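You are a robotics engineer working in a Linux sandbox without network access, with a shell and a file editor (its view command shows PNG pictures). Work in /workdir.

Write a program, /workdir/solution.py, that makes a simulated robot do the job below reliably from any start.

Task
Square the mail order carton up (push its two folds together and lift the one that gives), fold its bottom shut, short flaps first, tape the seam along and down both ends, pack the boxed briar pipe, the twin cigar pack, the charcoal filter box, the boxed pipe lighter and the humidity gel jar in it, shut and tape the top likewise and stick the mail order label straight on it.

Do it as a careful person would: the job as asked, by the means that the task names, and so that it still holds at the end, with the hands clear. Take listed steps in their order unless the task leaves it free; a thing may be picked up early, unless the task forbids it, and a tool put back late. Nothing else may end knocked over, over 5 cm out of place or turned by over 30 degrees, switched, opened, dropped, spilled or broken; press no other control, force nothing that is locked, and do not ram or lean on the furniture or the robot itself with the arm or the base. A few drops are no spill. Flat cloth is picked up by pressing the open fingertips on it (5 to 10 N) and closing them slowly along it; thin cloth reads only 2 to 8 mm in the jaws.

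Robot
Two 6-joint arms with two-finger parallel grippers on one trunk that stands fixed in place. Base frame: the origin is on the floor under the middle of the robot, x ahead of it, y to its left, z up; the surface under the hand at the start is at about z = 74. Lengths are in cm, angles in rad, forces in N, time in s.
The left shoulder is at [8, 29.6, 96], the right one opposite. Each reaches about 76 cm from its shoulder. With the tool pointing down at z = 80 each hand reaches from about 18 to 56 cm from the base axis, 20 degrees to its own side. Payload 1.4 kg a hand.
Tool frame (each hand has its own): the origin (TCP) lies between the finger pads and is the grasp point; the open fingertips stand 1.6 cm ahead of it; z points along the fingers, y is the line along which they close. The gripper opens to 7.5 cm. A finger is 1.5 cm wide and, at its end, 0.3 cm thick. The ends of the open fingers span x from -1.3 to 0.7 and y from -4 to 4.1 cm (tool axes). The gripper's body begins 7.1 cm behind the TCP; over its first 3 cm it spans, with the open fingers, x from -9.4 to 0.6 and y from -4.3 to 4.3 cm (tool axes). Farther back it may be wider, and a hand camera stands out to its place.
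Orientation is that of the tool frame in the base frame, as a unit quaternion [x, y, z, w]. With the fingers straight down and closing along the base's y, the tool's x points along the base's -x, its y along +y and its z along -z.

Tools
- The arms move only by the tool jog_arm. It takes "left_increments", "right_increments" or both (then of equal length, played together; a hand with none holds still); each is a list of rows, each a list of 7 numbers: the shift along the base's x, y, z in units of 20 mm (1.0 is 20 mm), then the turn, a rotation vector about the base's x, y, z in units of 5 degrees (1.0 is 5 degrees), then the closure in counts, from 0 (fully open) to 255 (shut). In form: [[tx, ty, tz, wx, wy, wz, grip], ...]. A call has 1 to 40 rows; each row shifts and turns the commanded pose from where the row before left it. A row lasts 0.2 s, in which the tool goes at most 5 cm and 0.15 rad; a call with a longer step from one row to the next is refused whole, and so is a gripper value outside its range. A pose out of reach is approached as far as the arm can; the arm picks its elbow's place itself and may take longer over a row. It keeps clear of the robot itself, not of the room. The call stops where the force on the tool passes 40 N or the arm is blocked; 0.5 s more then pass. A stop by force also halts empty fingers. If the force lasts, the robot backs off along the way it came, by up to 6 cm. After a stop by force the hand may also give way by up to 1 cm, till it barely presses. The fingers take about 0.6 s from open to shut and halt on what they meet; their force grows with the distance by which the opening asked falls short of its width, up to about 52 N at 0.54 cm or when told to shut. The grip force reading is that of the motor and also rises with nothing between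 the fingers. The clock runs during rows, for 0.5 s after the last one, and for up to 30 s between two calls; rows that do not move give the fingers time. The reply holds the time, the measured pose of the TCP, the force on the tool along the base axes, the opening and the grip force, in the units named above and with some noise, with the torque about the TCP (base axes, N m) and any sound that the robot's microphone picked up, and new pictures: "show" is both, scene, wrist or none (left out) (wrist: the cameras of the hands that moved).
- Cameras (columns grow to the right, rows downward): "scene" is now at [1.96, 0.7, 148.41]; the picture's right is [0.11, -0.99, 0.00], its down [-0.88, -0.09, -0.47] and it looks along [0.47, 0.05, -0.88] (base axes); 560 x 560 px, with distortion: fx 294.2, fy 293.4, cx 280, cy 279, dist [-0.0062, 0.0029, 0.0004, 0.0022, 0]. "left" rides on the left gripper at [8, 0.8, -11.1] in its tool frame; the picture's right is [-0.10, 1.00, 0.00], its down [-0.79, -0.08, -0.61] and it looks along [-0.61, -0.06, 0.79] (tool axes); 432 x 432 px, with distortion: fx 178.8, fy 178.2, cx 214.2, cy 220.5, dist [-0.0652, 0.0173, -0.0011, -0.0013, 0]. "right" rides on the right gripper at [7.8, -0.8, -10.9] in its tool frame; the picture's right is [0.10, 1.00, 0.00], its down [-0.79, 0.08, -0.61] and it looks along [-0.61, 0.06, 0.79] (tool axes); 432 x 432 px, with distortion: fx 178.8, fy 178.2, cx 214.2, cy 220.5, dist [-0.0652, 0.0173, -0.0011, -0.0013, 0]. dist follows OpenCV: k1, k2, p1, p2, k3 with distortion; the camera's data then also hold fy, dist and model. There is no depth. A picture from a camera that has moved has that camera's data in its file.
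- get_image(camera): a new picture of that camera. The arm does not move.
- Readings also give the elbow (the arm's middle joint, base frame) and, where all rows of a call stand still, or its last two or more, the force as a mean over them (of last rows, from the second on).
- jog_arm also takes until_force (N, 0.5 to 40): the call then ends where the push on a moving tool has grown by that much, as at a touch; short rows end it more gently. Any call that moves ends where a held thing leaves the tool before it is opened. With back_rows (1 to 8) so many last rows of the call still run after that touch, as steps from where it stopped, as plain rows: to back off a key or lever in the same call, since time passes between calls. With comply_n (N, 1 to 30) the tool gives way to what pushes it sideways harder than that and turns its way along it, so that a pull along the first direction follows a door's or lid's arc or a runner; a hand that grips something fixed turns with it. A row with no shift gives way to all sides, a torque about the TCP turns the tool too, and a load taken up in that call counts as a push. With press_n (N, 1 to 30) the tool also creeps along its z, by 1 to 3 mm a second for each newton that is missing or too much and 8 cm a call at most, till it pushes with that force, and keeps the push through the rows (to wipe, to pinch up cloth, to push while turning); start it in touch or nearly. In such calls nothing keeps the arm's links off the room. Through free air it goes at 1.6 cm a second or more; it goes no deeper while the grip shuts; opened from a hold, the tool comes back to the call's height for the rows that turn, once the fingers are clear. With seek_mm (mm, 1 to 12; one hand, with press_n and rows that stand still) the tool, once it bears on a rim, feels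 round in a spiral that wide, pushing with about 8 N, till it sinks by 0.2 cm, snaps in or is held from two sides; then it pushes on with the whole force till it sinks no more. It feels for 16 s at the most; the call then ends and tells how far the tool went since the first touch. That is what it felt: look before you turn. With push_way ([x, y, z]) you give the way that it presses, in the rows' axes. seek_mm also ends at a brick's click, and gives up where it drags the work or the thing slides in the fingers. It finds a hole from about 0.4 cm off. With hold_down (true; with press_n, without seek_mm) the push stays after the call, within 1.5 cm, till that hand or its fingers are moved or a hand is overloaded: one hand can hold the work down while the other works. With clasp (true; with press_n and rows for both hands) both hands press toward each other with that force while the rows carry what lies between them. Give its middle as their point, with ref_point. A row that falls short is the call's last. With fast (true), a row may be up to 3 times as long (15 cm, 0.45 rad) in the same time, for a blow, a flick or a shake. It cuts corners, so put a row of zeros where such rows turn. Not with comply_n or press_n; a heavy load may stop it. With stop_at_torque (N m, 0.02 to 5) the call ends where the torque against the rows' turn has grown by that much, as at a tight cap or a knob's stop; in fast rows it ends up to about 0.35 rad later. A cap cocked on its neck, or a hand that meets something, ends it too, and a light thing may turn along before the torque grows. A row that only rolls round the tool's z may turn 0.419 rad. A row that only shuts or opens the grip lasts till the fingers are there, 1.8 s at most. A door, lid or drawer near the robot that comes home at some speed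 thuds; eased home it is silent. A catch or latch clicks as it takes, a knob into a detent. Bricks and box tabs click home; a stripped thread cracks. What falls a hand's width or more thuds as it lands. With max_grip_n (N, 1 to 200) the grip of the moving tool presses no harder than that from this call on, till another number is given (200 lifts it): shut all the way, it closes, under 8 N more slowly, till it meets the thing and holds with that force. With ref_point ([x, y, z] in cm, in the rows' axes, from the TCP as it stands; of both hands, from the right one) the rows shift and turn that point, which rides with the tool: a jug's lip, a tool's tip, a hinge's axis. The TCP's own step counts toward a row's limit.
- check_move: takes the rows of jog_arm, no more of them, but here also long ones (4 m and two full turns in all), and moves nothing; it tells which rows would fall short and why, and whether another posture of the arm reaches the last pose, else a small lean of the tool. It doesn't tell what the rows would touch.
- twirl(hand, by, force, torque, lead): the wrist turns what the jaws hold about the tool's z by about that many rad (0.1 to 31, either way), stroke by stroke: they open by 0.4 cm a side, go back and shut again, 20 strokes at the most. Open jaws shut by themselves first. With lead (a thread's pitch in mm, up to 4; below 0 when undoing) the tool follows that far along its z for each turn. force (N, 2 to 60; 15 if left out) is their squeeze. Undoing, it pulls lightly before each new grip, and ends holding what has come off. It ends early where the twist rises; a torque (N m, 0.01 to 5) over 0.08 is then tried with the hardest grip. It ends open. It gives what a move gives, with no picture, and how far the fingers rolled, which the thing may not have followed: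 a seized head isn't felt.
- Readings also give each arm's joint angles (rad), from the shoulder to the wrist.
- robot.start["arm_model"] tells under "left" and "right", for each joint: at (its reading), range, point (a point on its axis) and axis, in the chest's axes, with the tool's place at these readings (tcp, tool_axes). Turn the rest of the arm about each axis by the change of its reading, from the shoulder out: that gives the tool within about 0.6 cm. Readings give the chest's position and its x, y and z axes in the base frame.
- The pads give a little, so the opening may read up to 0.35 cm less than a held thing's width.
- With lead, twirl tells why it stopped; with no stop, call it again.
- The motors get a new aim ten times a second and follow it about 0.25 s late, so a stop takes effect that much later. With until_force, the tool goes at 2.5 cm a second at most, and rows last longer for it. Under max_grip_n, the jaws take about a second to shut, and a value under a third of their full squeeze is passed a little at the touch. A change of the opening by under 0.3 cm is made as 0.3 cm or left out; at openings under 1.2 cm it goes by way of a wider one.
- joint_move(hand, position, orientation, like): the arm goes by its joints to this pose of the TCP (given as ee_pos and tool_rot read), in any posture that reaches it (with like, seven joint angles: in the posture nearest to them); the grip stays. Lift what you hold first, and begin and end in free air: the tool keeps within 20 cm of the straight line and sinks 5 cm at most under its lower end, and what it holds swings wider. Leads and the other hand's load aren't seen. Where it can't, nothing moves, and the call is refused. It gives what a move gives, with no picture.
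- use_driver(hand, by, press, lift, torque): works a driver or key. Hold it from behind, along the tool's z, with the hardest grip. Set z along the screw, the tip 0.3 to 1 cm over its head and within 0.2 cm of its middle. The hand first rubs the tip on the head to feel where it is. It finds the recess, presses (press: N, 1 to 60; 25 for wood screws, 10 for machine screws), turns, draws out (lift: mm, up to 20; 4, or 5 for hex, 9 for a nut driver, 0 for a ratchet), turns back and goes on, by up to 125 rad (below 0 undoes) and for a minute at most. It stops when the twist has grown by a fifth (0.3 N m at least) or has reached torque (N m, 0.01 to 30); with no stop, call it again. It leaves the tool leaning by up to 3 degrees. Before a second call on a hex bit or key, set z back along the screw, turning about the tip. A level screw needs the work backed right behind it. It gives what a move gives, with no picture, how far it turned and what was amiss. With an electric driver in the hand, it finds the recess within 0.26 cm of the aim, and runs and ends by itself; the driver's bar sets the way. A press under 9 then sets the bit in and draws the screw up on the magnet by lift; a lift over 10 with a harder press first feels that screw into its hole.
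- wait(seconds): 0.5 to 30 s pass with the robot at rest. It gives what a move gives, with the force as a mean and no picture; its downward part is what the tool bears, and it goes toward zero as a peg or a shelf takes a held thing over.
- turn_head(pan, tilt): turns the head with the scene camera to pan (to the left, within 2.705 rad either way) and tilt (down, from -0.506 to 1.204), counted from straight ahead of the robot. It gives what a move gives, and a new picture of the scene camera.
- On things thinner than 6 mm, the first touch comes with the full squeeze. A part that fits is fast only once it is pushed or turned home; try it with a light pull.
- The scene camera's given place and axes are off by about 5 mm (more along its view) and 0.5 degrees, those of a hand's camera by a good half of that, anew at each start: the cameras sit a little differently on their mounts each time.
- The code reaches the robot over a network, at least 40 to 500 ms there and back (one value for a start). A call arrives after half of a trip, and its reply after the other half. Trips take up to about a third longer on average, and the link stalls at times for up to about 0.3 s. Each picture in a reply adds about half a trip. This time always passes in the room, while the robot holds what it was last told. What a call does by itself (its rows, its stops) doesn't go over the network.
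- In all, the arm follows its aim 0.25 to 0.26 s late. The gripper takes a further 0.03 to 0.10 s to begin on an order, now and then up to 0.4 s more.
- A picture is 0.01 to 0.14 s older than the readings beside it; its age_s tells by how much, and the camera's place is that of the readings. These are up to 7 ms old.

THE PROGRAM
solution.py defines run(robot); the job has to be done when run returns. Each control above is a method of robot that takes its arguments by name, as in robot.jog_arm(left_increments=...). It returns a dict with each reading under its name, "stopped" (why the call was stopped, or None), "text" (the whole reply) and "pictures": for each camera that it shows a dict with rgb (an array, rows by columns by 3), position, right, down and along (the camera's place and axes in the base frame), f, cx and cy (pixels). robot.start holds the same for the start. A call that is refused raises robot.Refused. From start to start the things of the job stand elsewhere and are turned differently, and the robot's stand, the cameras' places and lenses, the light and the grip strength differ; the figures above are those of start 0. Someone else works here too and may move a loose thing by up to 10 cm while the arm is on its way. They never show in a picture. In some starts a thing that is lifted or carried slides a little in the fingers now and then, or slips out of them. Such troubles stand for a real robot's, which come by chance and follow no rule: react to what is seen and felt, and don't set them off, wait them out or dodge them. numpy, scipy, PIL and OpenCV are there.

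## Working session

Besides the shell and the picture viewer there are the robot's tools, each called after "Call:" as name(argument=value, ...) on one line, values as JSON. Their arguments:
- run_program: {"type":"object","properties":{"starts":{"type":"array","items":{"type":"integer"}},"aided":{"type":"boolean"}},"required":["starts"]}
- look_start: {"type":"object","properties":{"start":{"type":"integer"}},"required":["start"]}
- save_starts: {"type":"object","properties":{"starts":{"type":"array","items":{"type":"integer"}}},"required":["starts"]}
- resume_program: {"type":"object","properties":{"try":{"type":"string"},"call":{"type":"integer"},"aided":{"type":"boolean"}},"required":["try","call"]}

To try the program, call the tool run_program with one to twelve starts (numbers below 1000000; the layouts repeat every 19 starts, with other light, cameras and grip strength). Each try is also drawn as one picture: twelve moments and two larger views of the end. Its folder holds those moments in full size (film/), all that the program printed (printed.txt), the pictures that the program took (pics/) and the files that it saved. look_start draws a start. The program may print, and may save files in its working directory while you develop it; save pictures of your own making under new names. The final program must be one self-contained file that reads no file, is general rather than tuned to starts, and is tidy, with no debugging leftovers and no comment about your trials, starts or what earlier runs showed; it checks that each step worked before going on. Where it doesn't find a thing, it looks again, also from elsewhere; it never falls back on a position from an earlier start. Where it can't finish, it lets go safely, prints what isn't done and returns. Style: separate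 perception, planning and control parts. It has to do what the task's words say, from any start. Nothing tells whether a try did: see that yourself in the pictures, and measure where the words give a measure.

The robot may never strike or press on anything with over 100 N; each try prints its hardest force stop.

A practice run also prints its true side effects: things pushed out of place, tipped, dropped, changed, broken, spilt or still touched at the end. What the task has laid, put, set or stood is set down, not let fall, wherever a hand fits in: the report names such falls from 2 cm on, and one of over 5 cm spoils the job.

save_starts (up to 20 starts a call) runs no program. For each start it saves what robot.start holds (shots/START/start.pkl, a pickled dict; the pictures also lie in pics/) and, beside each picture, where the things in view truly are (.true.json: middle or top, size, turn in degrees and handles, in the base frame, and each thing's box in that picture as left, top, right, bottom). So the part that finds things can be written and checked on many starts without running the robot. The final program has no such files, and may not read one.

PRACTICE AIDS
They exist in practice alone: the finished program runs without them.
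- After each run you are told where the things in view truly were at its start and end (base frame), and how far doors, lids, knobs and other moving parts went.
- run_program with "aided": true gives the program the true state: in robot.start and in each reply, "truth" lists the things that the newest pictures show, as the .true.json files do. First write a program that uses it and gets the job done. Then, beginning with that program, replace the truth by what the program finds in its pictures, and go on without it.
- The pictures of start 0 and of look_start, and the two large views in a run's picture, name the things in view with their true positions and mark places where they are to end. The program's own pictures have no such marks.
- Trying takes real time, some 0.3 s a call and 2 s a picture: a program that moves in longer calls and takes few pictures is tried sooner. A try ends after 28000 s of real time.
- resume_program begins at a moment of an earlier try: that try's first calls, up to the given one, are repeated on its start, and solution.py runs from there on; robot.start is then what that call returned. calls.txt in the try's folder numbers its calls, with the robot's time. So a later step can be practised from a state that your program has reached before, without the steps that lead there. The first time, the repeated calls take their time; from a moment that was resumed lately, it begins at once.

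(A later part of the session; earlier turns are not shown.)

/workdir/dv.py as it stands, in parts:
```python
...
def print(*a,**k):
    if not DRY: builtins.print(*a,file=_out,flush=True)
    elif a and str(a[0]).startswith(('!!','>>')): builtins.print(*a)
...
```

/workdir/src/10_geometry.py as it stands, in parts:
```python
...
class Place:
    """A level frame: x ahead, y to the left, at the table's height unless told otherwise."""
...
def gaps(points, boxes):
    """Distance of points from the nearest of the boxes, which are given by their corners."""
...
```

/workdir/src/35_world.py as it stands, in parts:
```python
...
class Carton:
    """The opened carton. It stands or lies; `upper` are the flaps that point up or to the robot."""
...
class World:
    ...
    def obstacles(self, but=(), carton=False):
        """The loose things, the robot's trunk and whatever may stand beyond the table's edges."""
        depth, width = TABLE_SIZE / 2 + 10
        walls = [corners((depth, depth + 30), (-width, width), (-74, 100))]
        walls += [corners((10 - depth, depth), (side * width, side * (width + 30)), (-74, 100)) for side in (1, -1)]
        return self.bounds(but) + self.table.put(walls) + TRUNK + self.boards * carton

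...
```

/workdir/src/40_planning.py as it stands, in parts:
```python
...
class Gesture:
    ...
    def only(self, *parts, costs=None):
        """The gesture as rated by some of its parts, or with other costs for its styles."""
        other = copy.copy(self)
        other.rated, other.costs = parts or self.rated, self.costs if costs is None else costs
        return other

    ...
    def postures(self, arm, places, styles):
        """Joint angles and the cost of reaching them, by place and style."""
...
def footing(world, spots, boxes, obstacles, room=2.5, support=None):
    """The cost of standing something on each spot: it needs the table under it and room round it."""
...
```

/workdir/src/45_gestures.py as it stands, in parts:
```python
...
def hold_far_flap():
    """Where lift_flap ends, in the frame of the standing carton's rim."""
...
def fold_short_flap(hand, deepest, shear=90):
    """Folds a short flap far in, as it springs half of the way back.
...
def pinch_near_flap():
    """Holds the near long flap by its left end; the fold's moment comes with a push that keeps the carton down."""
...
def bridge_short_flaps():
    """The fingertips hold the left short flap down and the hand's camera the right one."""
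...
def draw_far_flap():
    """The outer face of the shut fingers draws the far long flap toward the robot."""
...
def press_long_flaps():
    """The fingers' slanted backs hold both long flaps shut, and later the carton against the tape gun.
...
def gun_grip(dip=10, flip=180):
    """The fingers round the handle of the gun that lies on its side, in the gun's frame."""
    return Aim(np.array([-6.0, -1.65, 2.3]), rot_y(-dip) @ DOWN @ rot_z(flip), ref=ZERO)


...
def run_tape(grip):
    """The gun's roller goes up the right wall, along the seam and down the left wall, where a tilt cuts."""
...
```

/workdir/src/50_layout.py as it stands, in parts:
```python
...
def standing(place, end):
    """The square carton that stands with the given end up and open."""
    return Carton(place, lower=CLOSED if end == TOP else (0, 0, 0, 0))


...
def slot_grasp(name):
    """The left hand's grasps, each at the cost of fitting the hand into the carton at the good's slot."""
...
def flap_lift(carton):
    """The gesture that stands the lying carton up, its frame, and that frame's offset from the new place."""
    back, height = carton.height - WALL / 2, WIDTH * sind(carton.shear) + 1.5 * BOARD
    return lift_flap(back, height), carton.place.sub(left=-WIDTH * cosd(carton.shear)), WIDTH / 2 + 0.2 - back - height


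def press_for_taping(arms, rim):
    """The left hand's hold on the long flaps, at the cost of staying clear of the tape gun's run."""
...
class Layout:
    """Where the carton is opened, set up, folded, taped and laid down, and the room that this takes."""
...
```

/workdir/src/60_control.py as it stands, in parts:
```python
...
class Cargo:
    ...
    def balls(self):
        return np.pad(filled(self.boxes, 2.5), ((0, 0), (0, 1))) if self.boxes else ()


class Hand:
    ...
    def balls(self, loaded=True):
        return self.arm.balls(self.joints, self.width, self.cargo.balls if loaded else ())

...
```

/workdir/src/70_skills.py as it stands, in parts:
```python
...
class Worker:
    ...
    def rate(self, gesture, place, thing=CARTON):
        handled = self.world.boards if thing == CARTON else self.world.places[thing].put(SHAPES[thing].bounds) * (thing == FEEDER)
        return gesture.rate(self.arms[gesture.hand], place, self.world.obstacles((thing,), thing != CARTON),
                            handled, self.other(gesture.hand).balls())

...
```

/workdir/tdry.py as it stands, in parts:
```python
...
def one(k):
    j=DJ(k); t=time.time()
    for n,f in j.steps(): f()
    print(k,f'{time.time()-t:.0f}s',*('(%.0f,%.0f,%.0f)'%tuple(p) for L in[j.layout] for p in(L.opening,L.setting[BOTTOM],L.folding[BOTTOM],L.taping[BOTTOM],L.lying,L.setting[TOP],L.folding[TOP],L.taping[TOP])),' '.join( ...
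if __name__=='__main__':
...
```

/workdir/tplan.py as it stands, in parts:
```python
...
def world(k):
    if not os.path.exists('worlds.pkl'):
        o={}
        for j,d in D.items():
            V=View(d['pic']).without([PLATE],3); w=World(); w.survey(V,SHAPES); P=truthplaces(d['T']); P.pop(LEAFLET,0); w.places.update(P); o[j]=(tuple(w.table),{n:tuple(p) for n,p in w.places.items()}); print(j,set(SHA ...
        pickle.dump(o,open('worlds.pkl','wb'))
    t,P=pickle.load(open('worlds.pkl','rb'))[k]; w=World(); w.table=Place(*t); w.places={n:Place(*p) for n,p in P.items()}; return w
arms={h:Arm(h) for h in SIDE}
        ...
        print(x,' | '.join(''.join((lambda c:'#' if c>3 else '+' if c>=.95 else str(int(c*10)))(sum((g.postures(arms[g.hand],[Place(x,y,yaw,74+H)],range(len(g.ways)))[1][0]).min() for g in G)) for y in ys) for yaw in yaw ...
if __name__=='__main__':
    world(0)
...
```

View /workdir/v/a.png

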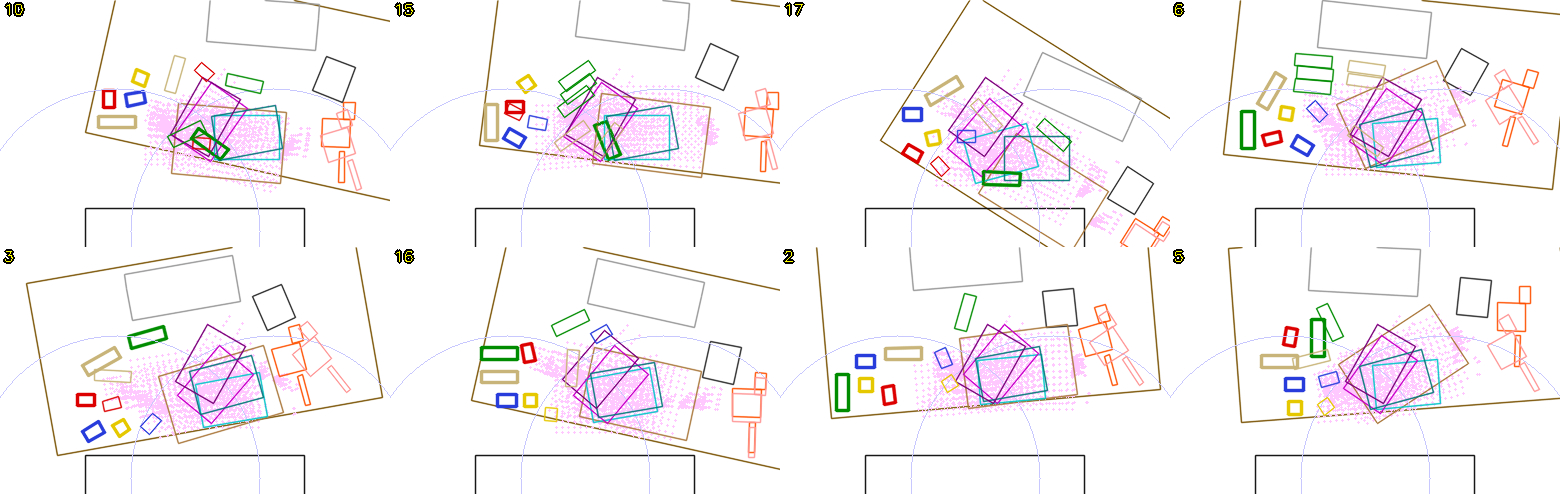

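```bash
cd /workdir && export OMP_NUM_THREADS=1 && cat > twhy.py <<'E'
import lib,sys
from tplan import *
from multiprocessing import Pool
def why(g,place,obs,style=None,handled=()):
    arm=arms[g.hand]; c=g.rate(arm,place,obs,handled); k=c.argmin() if style is None else style
    if c[k]<.8: return '%.1f'%c[k]
    q,re=(x[0,0] for x in g.postures(arm,[place],[k])); m=np.minimum(q-arm.low,arm.high-q); i,j=np.unravel_index(m.argmin(),m.shape)
    names=[p for p in g.rated for a in g.ways[k][p]]; C,R=arm.balls(q,0,g.cargo); G=gaps(C,obs)-R; a,b=np.unravel_index(G.argmin(),G.shape)
    return '%.1f%s'%(c[k],list(g.styles[k].values()))+(f' {names[i]}:q{j+1}={q[i,j]:.2f}' if re>.4 else '')+(f' {names[a]}:obs{G.min():.1f}@{C[a,b].round()}' if G.min()<1 else '')
def one(k):
    w=world(k); L=Layout(w,arms); obs=w.obstacles((FLAT,*GOODS)); o=[]
    f=lambda p:'(%.0f,%.0f,%.0f)'%tuple(p)
    for end,c in((BOTTOM,Carton(L.opening,lying=True,shear=50)),(TOP,Carton(L.lying,lying=True,lower=CLOSED))):
        lift,fr,_=flap_lift(c); rim=standing(L.setting[end],end).rim; s=(lift.rate(arms[RIGHT],fr,obs)+hold_far_flap().rate(arms[RIGHT],rim,obs)).argmin()
        o+=[f'\n  {end} lift{f(c.place)}',why(lift,fr,obs,s),'hold'+f(rim),why(hold_far_flap(),rim,obs,s),'leftflap',why(fold_short_flap(LEFT,DEEPEST_FOLD[end]),rim,obs)]
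        rim=standing(L.folding[end],end).rim
        o+=['fold'+f(rim),*(why(g,rim,obs) for g in(hold_far_flap().only("rest"), pinch_near_flap(), fold_short_flap(RIGHT, DEEPEST_FOLD[end]),bridge_short_flaps(), draw_far_flap()))]
        rim=standing(L.taping[end],end).rim
        o+=['tape'+f(rim),*(why(g,rim,obs) for g in(pinch_near_flap().only("rest", "leave"), press_long_flaps(), run_tape(gun_grip()))),'%.1f'%press_for_taping(arms,rim).costs.min()]
    o+=['\n  pack',*(why(slot_grasp(n).only('set'),L.setting[TOP].sub(*s),obs) for n,s in SLOTS.items())]
    print(k,*o,flush=True)
if __name__=='__main__':
    with Pool(2) as P: P.map(one,eval(sys.argv[1]),1)
E
python3 twhy.py '[5,10,2,14,1,16,12,9]'
```

```text
10 
  bottom lift(42,-4,-15) 2.5[40, -35] enter:q3=2.99 hold(44,-6,0) 5.7[40, -35] hold:q3=0.24 leftflap 1.9[8, 0] enter:q4=1.65 fold(42,-20,0) 0.0 0.1 0.1 0.0 0.0 tape(48,-6,55) 0.0 0.1 0.0 4.2 
  top lift(50,-2,-10) 0.1 hold(46,2,0) 0.2 leftflap 0.2 fold(44,-20,10) 0.0 0.0 0.1 0.0 0.0 tape(50,-4,60) 0.1 0.0 0.0 4.0 
  pack 0.5 0.2 0.9[-42, 0, 0, 180] set:q3=0.42 0.6 0.2
5 
  bottom lift(44,-6,15) 0.5 hold(42,-6,5) 5.6[35, -35] hold:q4=1.74 leftflap 0.0 fold(42,-16,5) 0.1 0.1 0.1 0.0 0.0 tape(46,-6,55) 0.0 0.1 0.0 4.0 
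  top lift(50,-4,10) 0.1 hold(40,2,5) 0.1 leftflap 0.0 fold(44,-12,15) 0.0 0.0 0.0 0.0 0.0 tape(50,-6,60) 0.1 0.0 0.0 4.0 
  pack 0.2 0.1 0.3 0.7 0.1
2 
  bottom lift(46,-8,0) 3.6[40, -63] enter:q6=-2.27 hold(44,-4,5) 0.7 leftflap 0.3 fold(44,-14,5) 0.3 0.3 0.1 0.0 0.0 tape(50,-10,50) 0.0 0.4 0.0 5.2 
  top lift(50,-8,10) 0.2 hold(42,10,5) 0.2 leftflap 0.1 fold(46,-14,10) 0.0 0.0 0.0 0.0 0.0 tape(50,-6,60) 0.1 0.0 0.0 4.0 
  pack 0.1 0.1 0.3 0.3 0.1
14 
  bottom lift(46,2,-10) 0.2 hold(40,-10,0) 0.6 leftflap 0.1 fold(40,-22,0) 0.0 0.0 0.1 0.0 0.0 tape(46,-8,55) 0.0 0.1 0.0 4.0 
  top lift(46,0,0) 0.0 hold(42,2,-5) 0.0 leftflap 0.3 fold(44,-12,15) 0.0 0.0 0.0 0.0 0.0 tape(50,-6,60) 0.1 0.0 0.0 4.0 
  pack 0.3 0.1 0.3 0.3 0.1
1 
  bottom lift(44,-2,-10) 0.4 hold(34,-16,-5) 0.2 leftflap 0.0 fold(36,-16,10) 0.0 0.0 0.1 0.0 0.0 tape(42,-8,50) 0.0 0.0 0.0 4.0 
  top lift(42,-4,30) 0.1 hold(36,-8,10) 0.1 leftflap 0.0 fold(40,-16,10) 0.0 0.0 0.0 0.0 0.0 tape(46,-4,45) 0.1 0.1 0.1 4.4 
  pack 0.3 0.2 0.3 3.6[-20, 0, 0, 180] set:q3=0.24 0.2
16 
  bottom lift(42,-2,-15) 1.0[40, -25] hold(36,-14,0) 0.4 leftflap 0.0 fold(38,-14,10) 0.0 0.0 0.1 0.0 0.0 tape(42,-10,50) 0.0 0.1 0.0 4.0 
  top lift(46,-16,10) 0.1 hold(34,-12,-20) 0.1 leftflap 0.1 fold(40,-16,10) 0.0 0.0 0.0 0.0 0.0 tape(48,-6,50) 0.1 0.1 0.1 4.2 
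  pack 0.9[20, 2, 0, 0] set:q6=2.06 0.2 1.2[-42, 0, 0, 210] 0.8 0.9[-20, 0, 0, 180] set:q4=1.54
12 
  bottom lift(42,-4,-15) 1.3[40, -25] hold(36,-12,0) 0.4 leftflap 0.0 fold(36,-12,15) 0.0 0.0 0.1 0.0 0.0 tape(42,-8,50) 0.0 0.0 0.0 4.0 
  top lift(42,-6,30) 0.1 hold(34,-6,15) 0.1 leftflap 0.0 fold(42,-12,15) 0.0 0.0 0.0 0.0 0.0 tape(42,-18,35) 0.2 0.2 0.9[] second wall:obs0.1@[19. -7. 90.] 5.7 
  pack 0.2 0.1 0.3 0.7 0.1
9 
  bottom lift(38,12,10) 0.6 hold(36,-12,0) 0.1 leftflap 0.0 fold(36,-12,15) 0.0 0.0 0.1 0.0 0.0 tape(42,-8,50) 0.0 0.0 0.0 4.0 
  top lift(40,-2,30) 0.1 hold(34,2,15) 0.1 leftflap 0.0 fold(42,-12,15) 0.0 0.0 0.0 0.0 0.0 tape(46,-10,45) 0.1 0.1 0.0 4.4 
  pack 0.1 0.1 0.3 0.1 0.1
```

```bash
cd /workdir && export OMP_NUM_THREADS=1 && cat > t3.py <<'E'
from twhy import *
w=world(1); obs=w.obstacles((FLAT,*GOODS)); A=arms[LEFT]
for n in GOODS:
    g=slot_grasp(n); print(n,sorted({(s['tilt'],s['yaw']) if n!=JAR else (s['tilt'],) for s,c in zip(g.styles,g.costs) if c<.9}))
for x in range(34,50,3):
    o=[]
    for y in range(-12,21,6):
        b=[]
        for yaw in(-40,-25,-10,5,20,35):
            p=Place(x,y,yaw); c=[slot_grasp(n).only('set').rate(A,p.sub(*s),obs).min() for n,s in SLOTS.items()]; b.append((sum(c),yaw,np.argmax(c)))
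        s,yaw,k=min(b); o.append('%5.1f/%3d/%d'%(s,yaw,k))
    print(x,*o)
E
python3 t3.py
```

```text
pipe box [(-42, 180), (-30, 180), (-20, 180), (-10, 0), (-10, 180), (0, 0), (0, 180), (10, 0), (10, 180), (20, 0), (30, 0), (42, 0)]
cigar pack [(-42, 180), (-30, 180), (-20, 180), (-10, 0), (-10, 180), (0, 0), (0, 180), (10, 0), (10, 180), (20, 0), (30, 0), (42, 0)]
filter box [(-20, 180), (-10, 180), (0, 0), (0, 180), (10, 0), (10, 180), (20, 0)]
lighter box [(-20, 180), (-10, 180), (0, 0), (0, 180), (10, 0), (20, 0)]
gel jar [(-42,), (0,), (20,), (30,), (42,)]
34   4.0/-25/3   0.9/-25/2   0.6/-25/2   0.4/-25/2   0.3/-40/2   0.3/-40/2
37   7.9/-25/3   1.2/-25/3   0.6/-25/2   0.5/-25/2   0.3/-40/2   0.3/-40/2
40  12.6/ 35/3   3.1/-10/2   1.0/-10/2   0.7/-10/2   0.5/-10/2   0.3/-40/2
43  19.0/-10/3   6.5/-10/3   1.4/-10/2   0.7/-10/2   0.6/-10/2   0.5/-40/2
46  28.5/ 35/2  12.6/-10/3   4.1/  5/3   1.1/-10/3   0.8/  5/2   0.6/  5/2
49  39.9/ 35/2  21.8/  5/3   8.7/  5/3   2.7/  5/2   1.0/  5/2   0.7/  5/2
```

```bash
cd /workdir && export OMP_NUM_THREADS=1 && cat > t3.py <<'E'
from twhy import *
w=world(1); obs=w.obstacles((FLAT,*GOODS)); A=arms[LEFT]; print(w.table)
for p in[(36,-8,10),(40,0,0),(40,6,0),(43,6,0),(43,12,0),(40,6,-10),(40,6,10)]:
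    p=Place(*p); rim=standing(p,TOP).rim
    print(tuple(p),footing(w,[p],[BLOCK],obs).round(1),why(hold_far_flap(),rim,obs),why(fold_short_flap(LEFT,110),rim,obs),*(why(slot_grasp(n).only('set'),p.sub(*s),obs) for n,s in SLOTS.items()))
    for n,s in SLOTS.items():
        g=slot_grasp(n).only('set'); st=np.argsort(g.costs)[:24]; print('   %.1f'%(g.postures(A,[p.sub(*s)],st)[1]+g.costs[st]).min(),end='')
    print()
E
python3 t3.py
```

```text
Place(x=np.float64(51.50224019452337), y=np.float64(-22.274638877681095), yaw=np.float64(-7.918650869289238), z=74.0)
(36, -8, 10) [0.] 0.0 0.0 0.3 0.2 0.3 3.6[-20, 0, 0, 180] set:q3=0.24 0.2
   0.3   0.2   0.3   3.6   0.2
(40, 0, 0) [0.] 0.0 0.0 0.2 0.1 0.3 0.9[-20, 0, 0, 180] 0.1
   0.2   0.1   0.3   0.9   0.1
(40, 6, 0) [0.] 0.0 0.0 0.1 0.1 0.3 0.4 0.1
   0.1   0.1   0.3   0.4   0.1
(43, 6, 0) [0.] 0.1 0.2 0.2 0.1 0.3 0.3 0.1
   0.2   0.1   0.3   0.3   0.1
(43, 12, 0) [0.] 0.1 1.3[8, 0] enter:q4=1.60 0.1 0.1 0.3 0.1 0.1
   0.1   0.1   0.3   0.1   0.1
(40, 6, -10) [0.] 0.0 1.6[8, 0] enter:q4=1.63 0.1 0.1 0.3 0.1 0.1
   0.1   0.1   0.3   0.1   0.1
(40, 6, 10) [0.] 0.1 0.0 0.1 0.1 0.3 0.4 0.1
   0.1   0.1   0.3   0.4   0.1
```

```bash
cd /workdir && export OMP_NUM_THREADS=1 && sed -n 62,180p src/25_things.py; sed -n 1,110p src/20_vision.py | grep -v '^\s*$' | awk '/def |class |^[A-Z]|"""|^    "/{print}' | cut -c1-170; grep -n "^def \|^class " -A2 src/20_vision.py | tail -32 | cut -c1-170
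```

```text
    period: float = 360.0
    step: float = 1.0

    @property
    def size(self):
        return np.ptp(np.vstack(self.bounds), axis=0)

    @classmethod
    def box(cls, colour, length, width, height, **changes):
        spans = (-length / 2, length / 2), (-width / 2, width / 2), (0, height)
        return replace(cls(colour, [corners(*spans)], [corners(*spans)], *probes(*spans), 180.0), **changes)

    @classmethod
    def flat_carton(cls):
        spans = (-13.6, 13.6), (-LENGTH / 2 - WIDTH, LENGTH / 2), (0, 1.2)
        sheets = list(np.reshape(lying_solids(2.2), (4, -1, 3)))
        return cls("card", sheets, [corners(*spans)], *probes(*spans, gap=2.0), 180.0, 2.0)

    @classmethod
    def gun(cls):
        handle = (-15.3, -3.6), (-2.65, -0.65), (1.4, 4.4)
        bounds = [corners(*handle), corners((-1.8, 9), (-4.5, 6.3), (0, 5.8)), corners((9, 15.4), (-6.3, -2), (0, 5.8))]
        inside, outside = probes(*handle, gap=1.4)
        return cls("gun", [cylinder(3.6, 0.9, 5.4, (0.5, 5.3)), corners(*handle)], bounds,
                   np.vstack([inside, cylinder(3.6, 0.9, 4.6, (5.3,))]),
                   np.vstack([outside, cylinder(3.6, 0.9, 6.6, (0, 5.3)).reshape(-1, 2, 3)]))

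    @classmethod
    def feeder(cls):
        """About the middle of the label, which hangs over the feeder's front."""
        body = (-2.3, 8.5), (-5.8, 5.8), (0, FEEDER_HEIGHT)
        margins = np.vstack([corners((0, 2, 4, 6), (-4.8, 4.8), body[2][1:]), corners((7,), (-4, 0, 4), body[2][1:])])
        paper = corners((-1, 1, 3, 4.8), (-3, 0, 3), body[2][1:] * 2).reshape(-1, 2, 3)
        return cls("dark", [corners(*body)], [corners((-5.7, 8.5), (-6, 6), body[2])], margins,
                   np.vstack([paper, probes(*body, gap=1.5)[1]]), 180.0)

    @classmethod
    def leaflet(cls):
        """It leans back and shows three rows of brown drawings."""
        drawings = [(23, y) for y in (15.5, 5.2, -5.2, -15.5)] + [(14, y) for y in (15.3, 5, -5)] + [(6.5, 10), (6.5, -10)]
        blanks = [(up, y) for up in (23, 14) for y in (10.3, 0, -10.3)] + [(14, -15.5), (6, 0), (6, 18), (6, -18)]
        blanks += [(19, y) for y in (15.5, 5.2, -5.2, -15.5)] + [(10, 12), (10, -12), (0.5, 10), (0.5, -10)]

        def on_face(spots):
            return np.array([[(up * sind(25) - 9.6, y + aside, up * cosd(25)) for aside in (-1, 1)] for up, y in spots])

        sheet = corners((0, 6), (-21, 21), (0, 29.5)) @ rot_y(25).T - 9.6 * X
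        return cls("cream", [sheet[:4]], [sheet], on_face(drawings).reshape(-1, 3), on_face(blanks), 45.0)


SHAPES = {
    FLAT: Shape.flat_carton(),
    GUN: Shape.gun(),
    FEEDER: Shape.feeder(),
    PIPE: Shape.box("green", 14.0, 4.8, 3.8),
    JAR: Shape.box("yellow", 4.9, 4.9, 3.9, solids=[cylinder(0, 0, 2.45, (2.9, 3.9))], period=10.0),
    FILTERS: Shape.box("blue", 7.0, 4.5, 3.5),
    LIGHTER: Shape.box("red", 6.5, 4.2, 2.8),
    LEAFLET: Shape.leaflet(),
    CIGARS: Shape.box("cream", 14.0, 4.4, 2.6),
}


def outline_terms(view, name, place):
    terms = [(view, place.put(SHAPES[name].solids), SHAPES[name].colour)]
    return terms + [(view, place.put([LABEL + FEEDER_HEIGHT * Z]), "white")] * (name == FEEDER)


def find_table(view):
    """The table by its white top and its thin wooden rim."""
    def boxed(image, grow):
        return cv2.boxFilter(image, -1, tuple(int(size) + grow for size in TABLE_SIZE[::-1]), normalize=False,
                             borderType=cv2.BORDER_CONSTANT)

    xs, ys = np.meshgrid(np.arange(-20, 125.0), np.arange(-125, 125.0), indexing="ij")
    guesses = []
    for yaw in np.arange(-60, 60, 1.5):
        points = np.stack([xs, ys, 0 * xs + TABLE_Z], -1) @ rot_z(yaw).T
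        pixels = view.project(points)
        wood, white = (view.sample(view.mask(colour) * (1 - view.hidden), pixels) for colour in ("cream", "white"))
        rim = cv2.morphologyEx(wood, cv2.MORPH_TOPHAT, np.ones((5, 5))) * cv2.dilate(white, np.ones((5, 5)))
        scores = boxed(rim, 3) - boxed(rim, -5) + 0.03 * boxed(white, -3)
        guesses.append((scores.max(), *points.reshape(-1, 3)[scores.argmax(), :2], yaw))
    fit = fit_outlines(lambda values: [(view, Place(*values).put([TABLE_TOP]), "white")], max(guesses)[1:], (3, 3, 3))
    return Place(*fit.values) if fit.support > 0.35 else None


def find_thing(view, name, table, known=(), near=None):
    """The rough place of a thing. Searches the table, or the surroundings of `near`, but not what the known solids cover."""
    shape = SHAPES[name]
    free = 1 - view.without(known).hidden
    evidence = (2 * view.mask(shape.colour) - 1) * free - 0.3 * (1 - free)
    spots, = table.put([corners(*(np.arange(-half, half, shape.step) for half in TABLE_SIZE / 2 - 2), (0,))])
    if near is not None:
        spots = spots[norm(spots - near.at()) < 16]

    def seen(points, yaw):
        places = spots[:, None] + points.reshape(-1, 3) @ rot_z(yaw).T
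        return view.sample(evidence, view.project(places), -0.3).reshape(len(spots), *points.shape[:-1])

    spots = spots[np.argsort(-seen(shape.inside, table.yaw).mean(1))[:400]]
    yaws = table.yaw + np.arange(-shape.period / 2, shape.period / 2, 7.5)
    scores = np.array([seen(shape.inside, yaw).mean(1) - seen(shape.outside, yaw).min(2).mean(1) for yaw in yaws]) / 2
    turned, spot = np.unravel_index(scores.argmax(), scores.shape)
    return Place(*spots[spot, :2], yaws[turned]) if scores.max() > 0.35 else None


def fit_thing(views, name, guess, others):
    """The place of a thing that lies within about 2 cm of the guess, among other boxes."""
    shape = SHAPES[name]
    views = [view.without_clutter(others, guess.put(shape.bounds), shape.colour) for view in views]
    fit = fit_outlines(lambda values: [term for view in views for term in outline_terms(view, name, Place(*values, guess.z))],
                       [*guess], (2, 2, 15), (6, 4, 3, 2, 2))
    return Place(*fit.values, guess.z) if fit.support > 0.45 and fit.spread[:2].max() < 0.6 else None


COLOURS = {
    "card": ((18, 48), (0.27, 1), (0.06, 9)),
    "tape": ((22, 44), (0.62, 1), (0.15, 9)),
    "red": ((-20, 14), (0.42, 1), (0.15, 9)),
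    "gun": ((-20, 44), (0.5, 1), (0.15, 9)),
    "yellow": ((45, 66), (0.5, 1), (0.45, 9)),
    "green": ((68, 160), (0.25, 1), (0.06, 9)),
    "blue": ((205, 240), (0.15, 1), (0.12, 9)),
    "cream": ((-20, 62), (0.06, 0.6), (0.3, 9)),
    "dark": ((-60, 300), (0, 0.55), (0, 0.58)),
    "white": ((-60, 300), (0, 0.2), (0.58, 9)),
class View:
    """A picture, balanced to the white of the room, with the camera that took it."""
    def __init__(self, picture):
    def white_of(rgb):
    def seen_from(self, position, axes):
    def mask(self, colour):
    def project(self, points):
        """Pixels of points; those far out of the field of view land outside the picture."""
    def on_level(self, pixels, z):
        """Where the rays through pixels meet the height z."""
    def sample(image, pixels, outside=0.0):
    def silhouette(self, solids, border=0):
    def without(self, solids, border=0):
        """The view with all that lies behind the solids marked as hidden."""
    def without_clutter(self, boxes, thing, colour):
        """Hides the boxes that stand before a thing, and of those behind it what has its colour."""
    def without_balls(self, centres, radii):
20:class View:
21-    """A picture, balanced to the white of the room, with the camera that took it."""
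22-
--
125:class Outline:
126-    """Points on the silhouette of convex solids, matched to the edges of a colour in a view."""
127-
--
202:class Fit:
203-    values: np.ndarray
204-    support: float
--
208:def fit_outlines(model, guess, doubt, reaches=(12, 8, 5, 3, 2, 2), prior=None):
209-    """Fits the values of model(values) -> [(view, solids, colour)] to the views' edges.
210-
```

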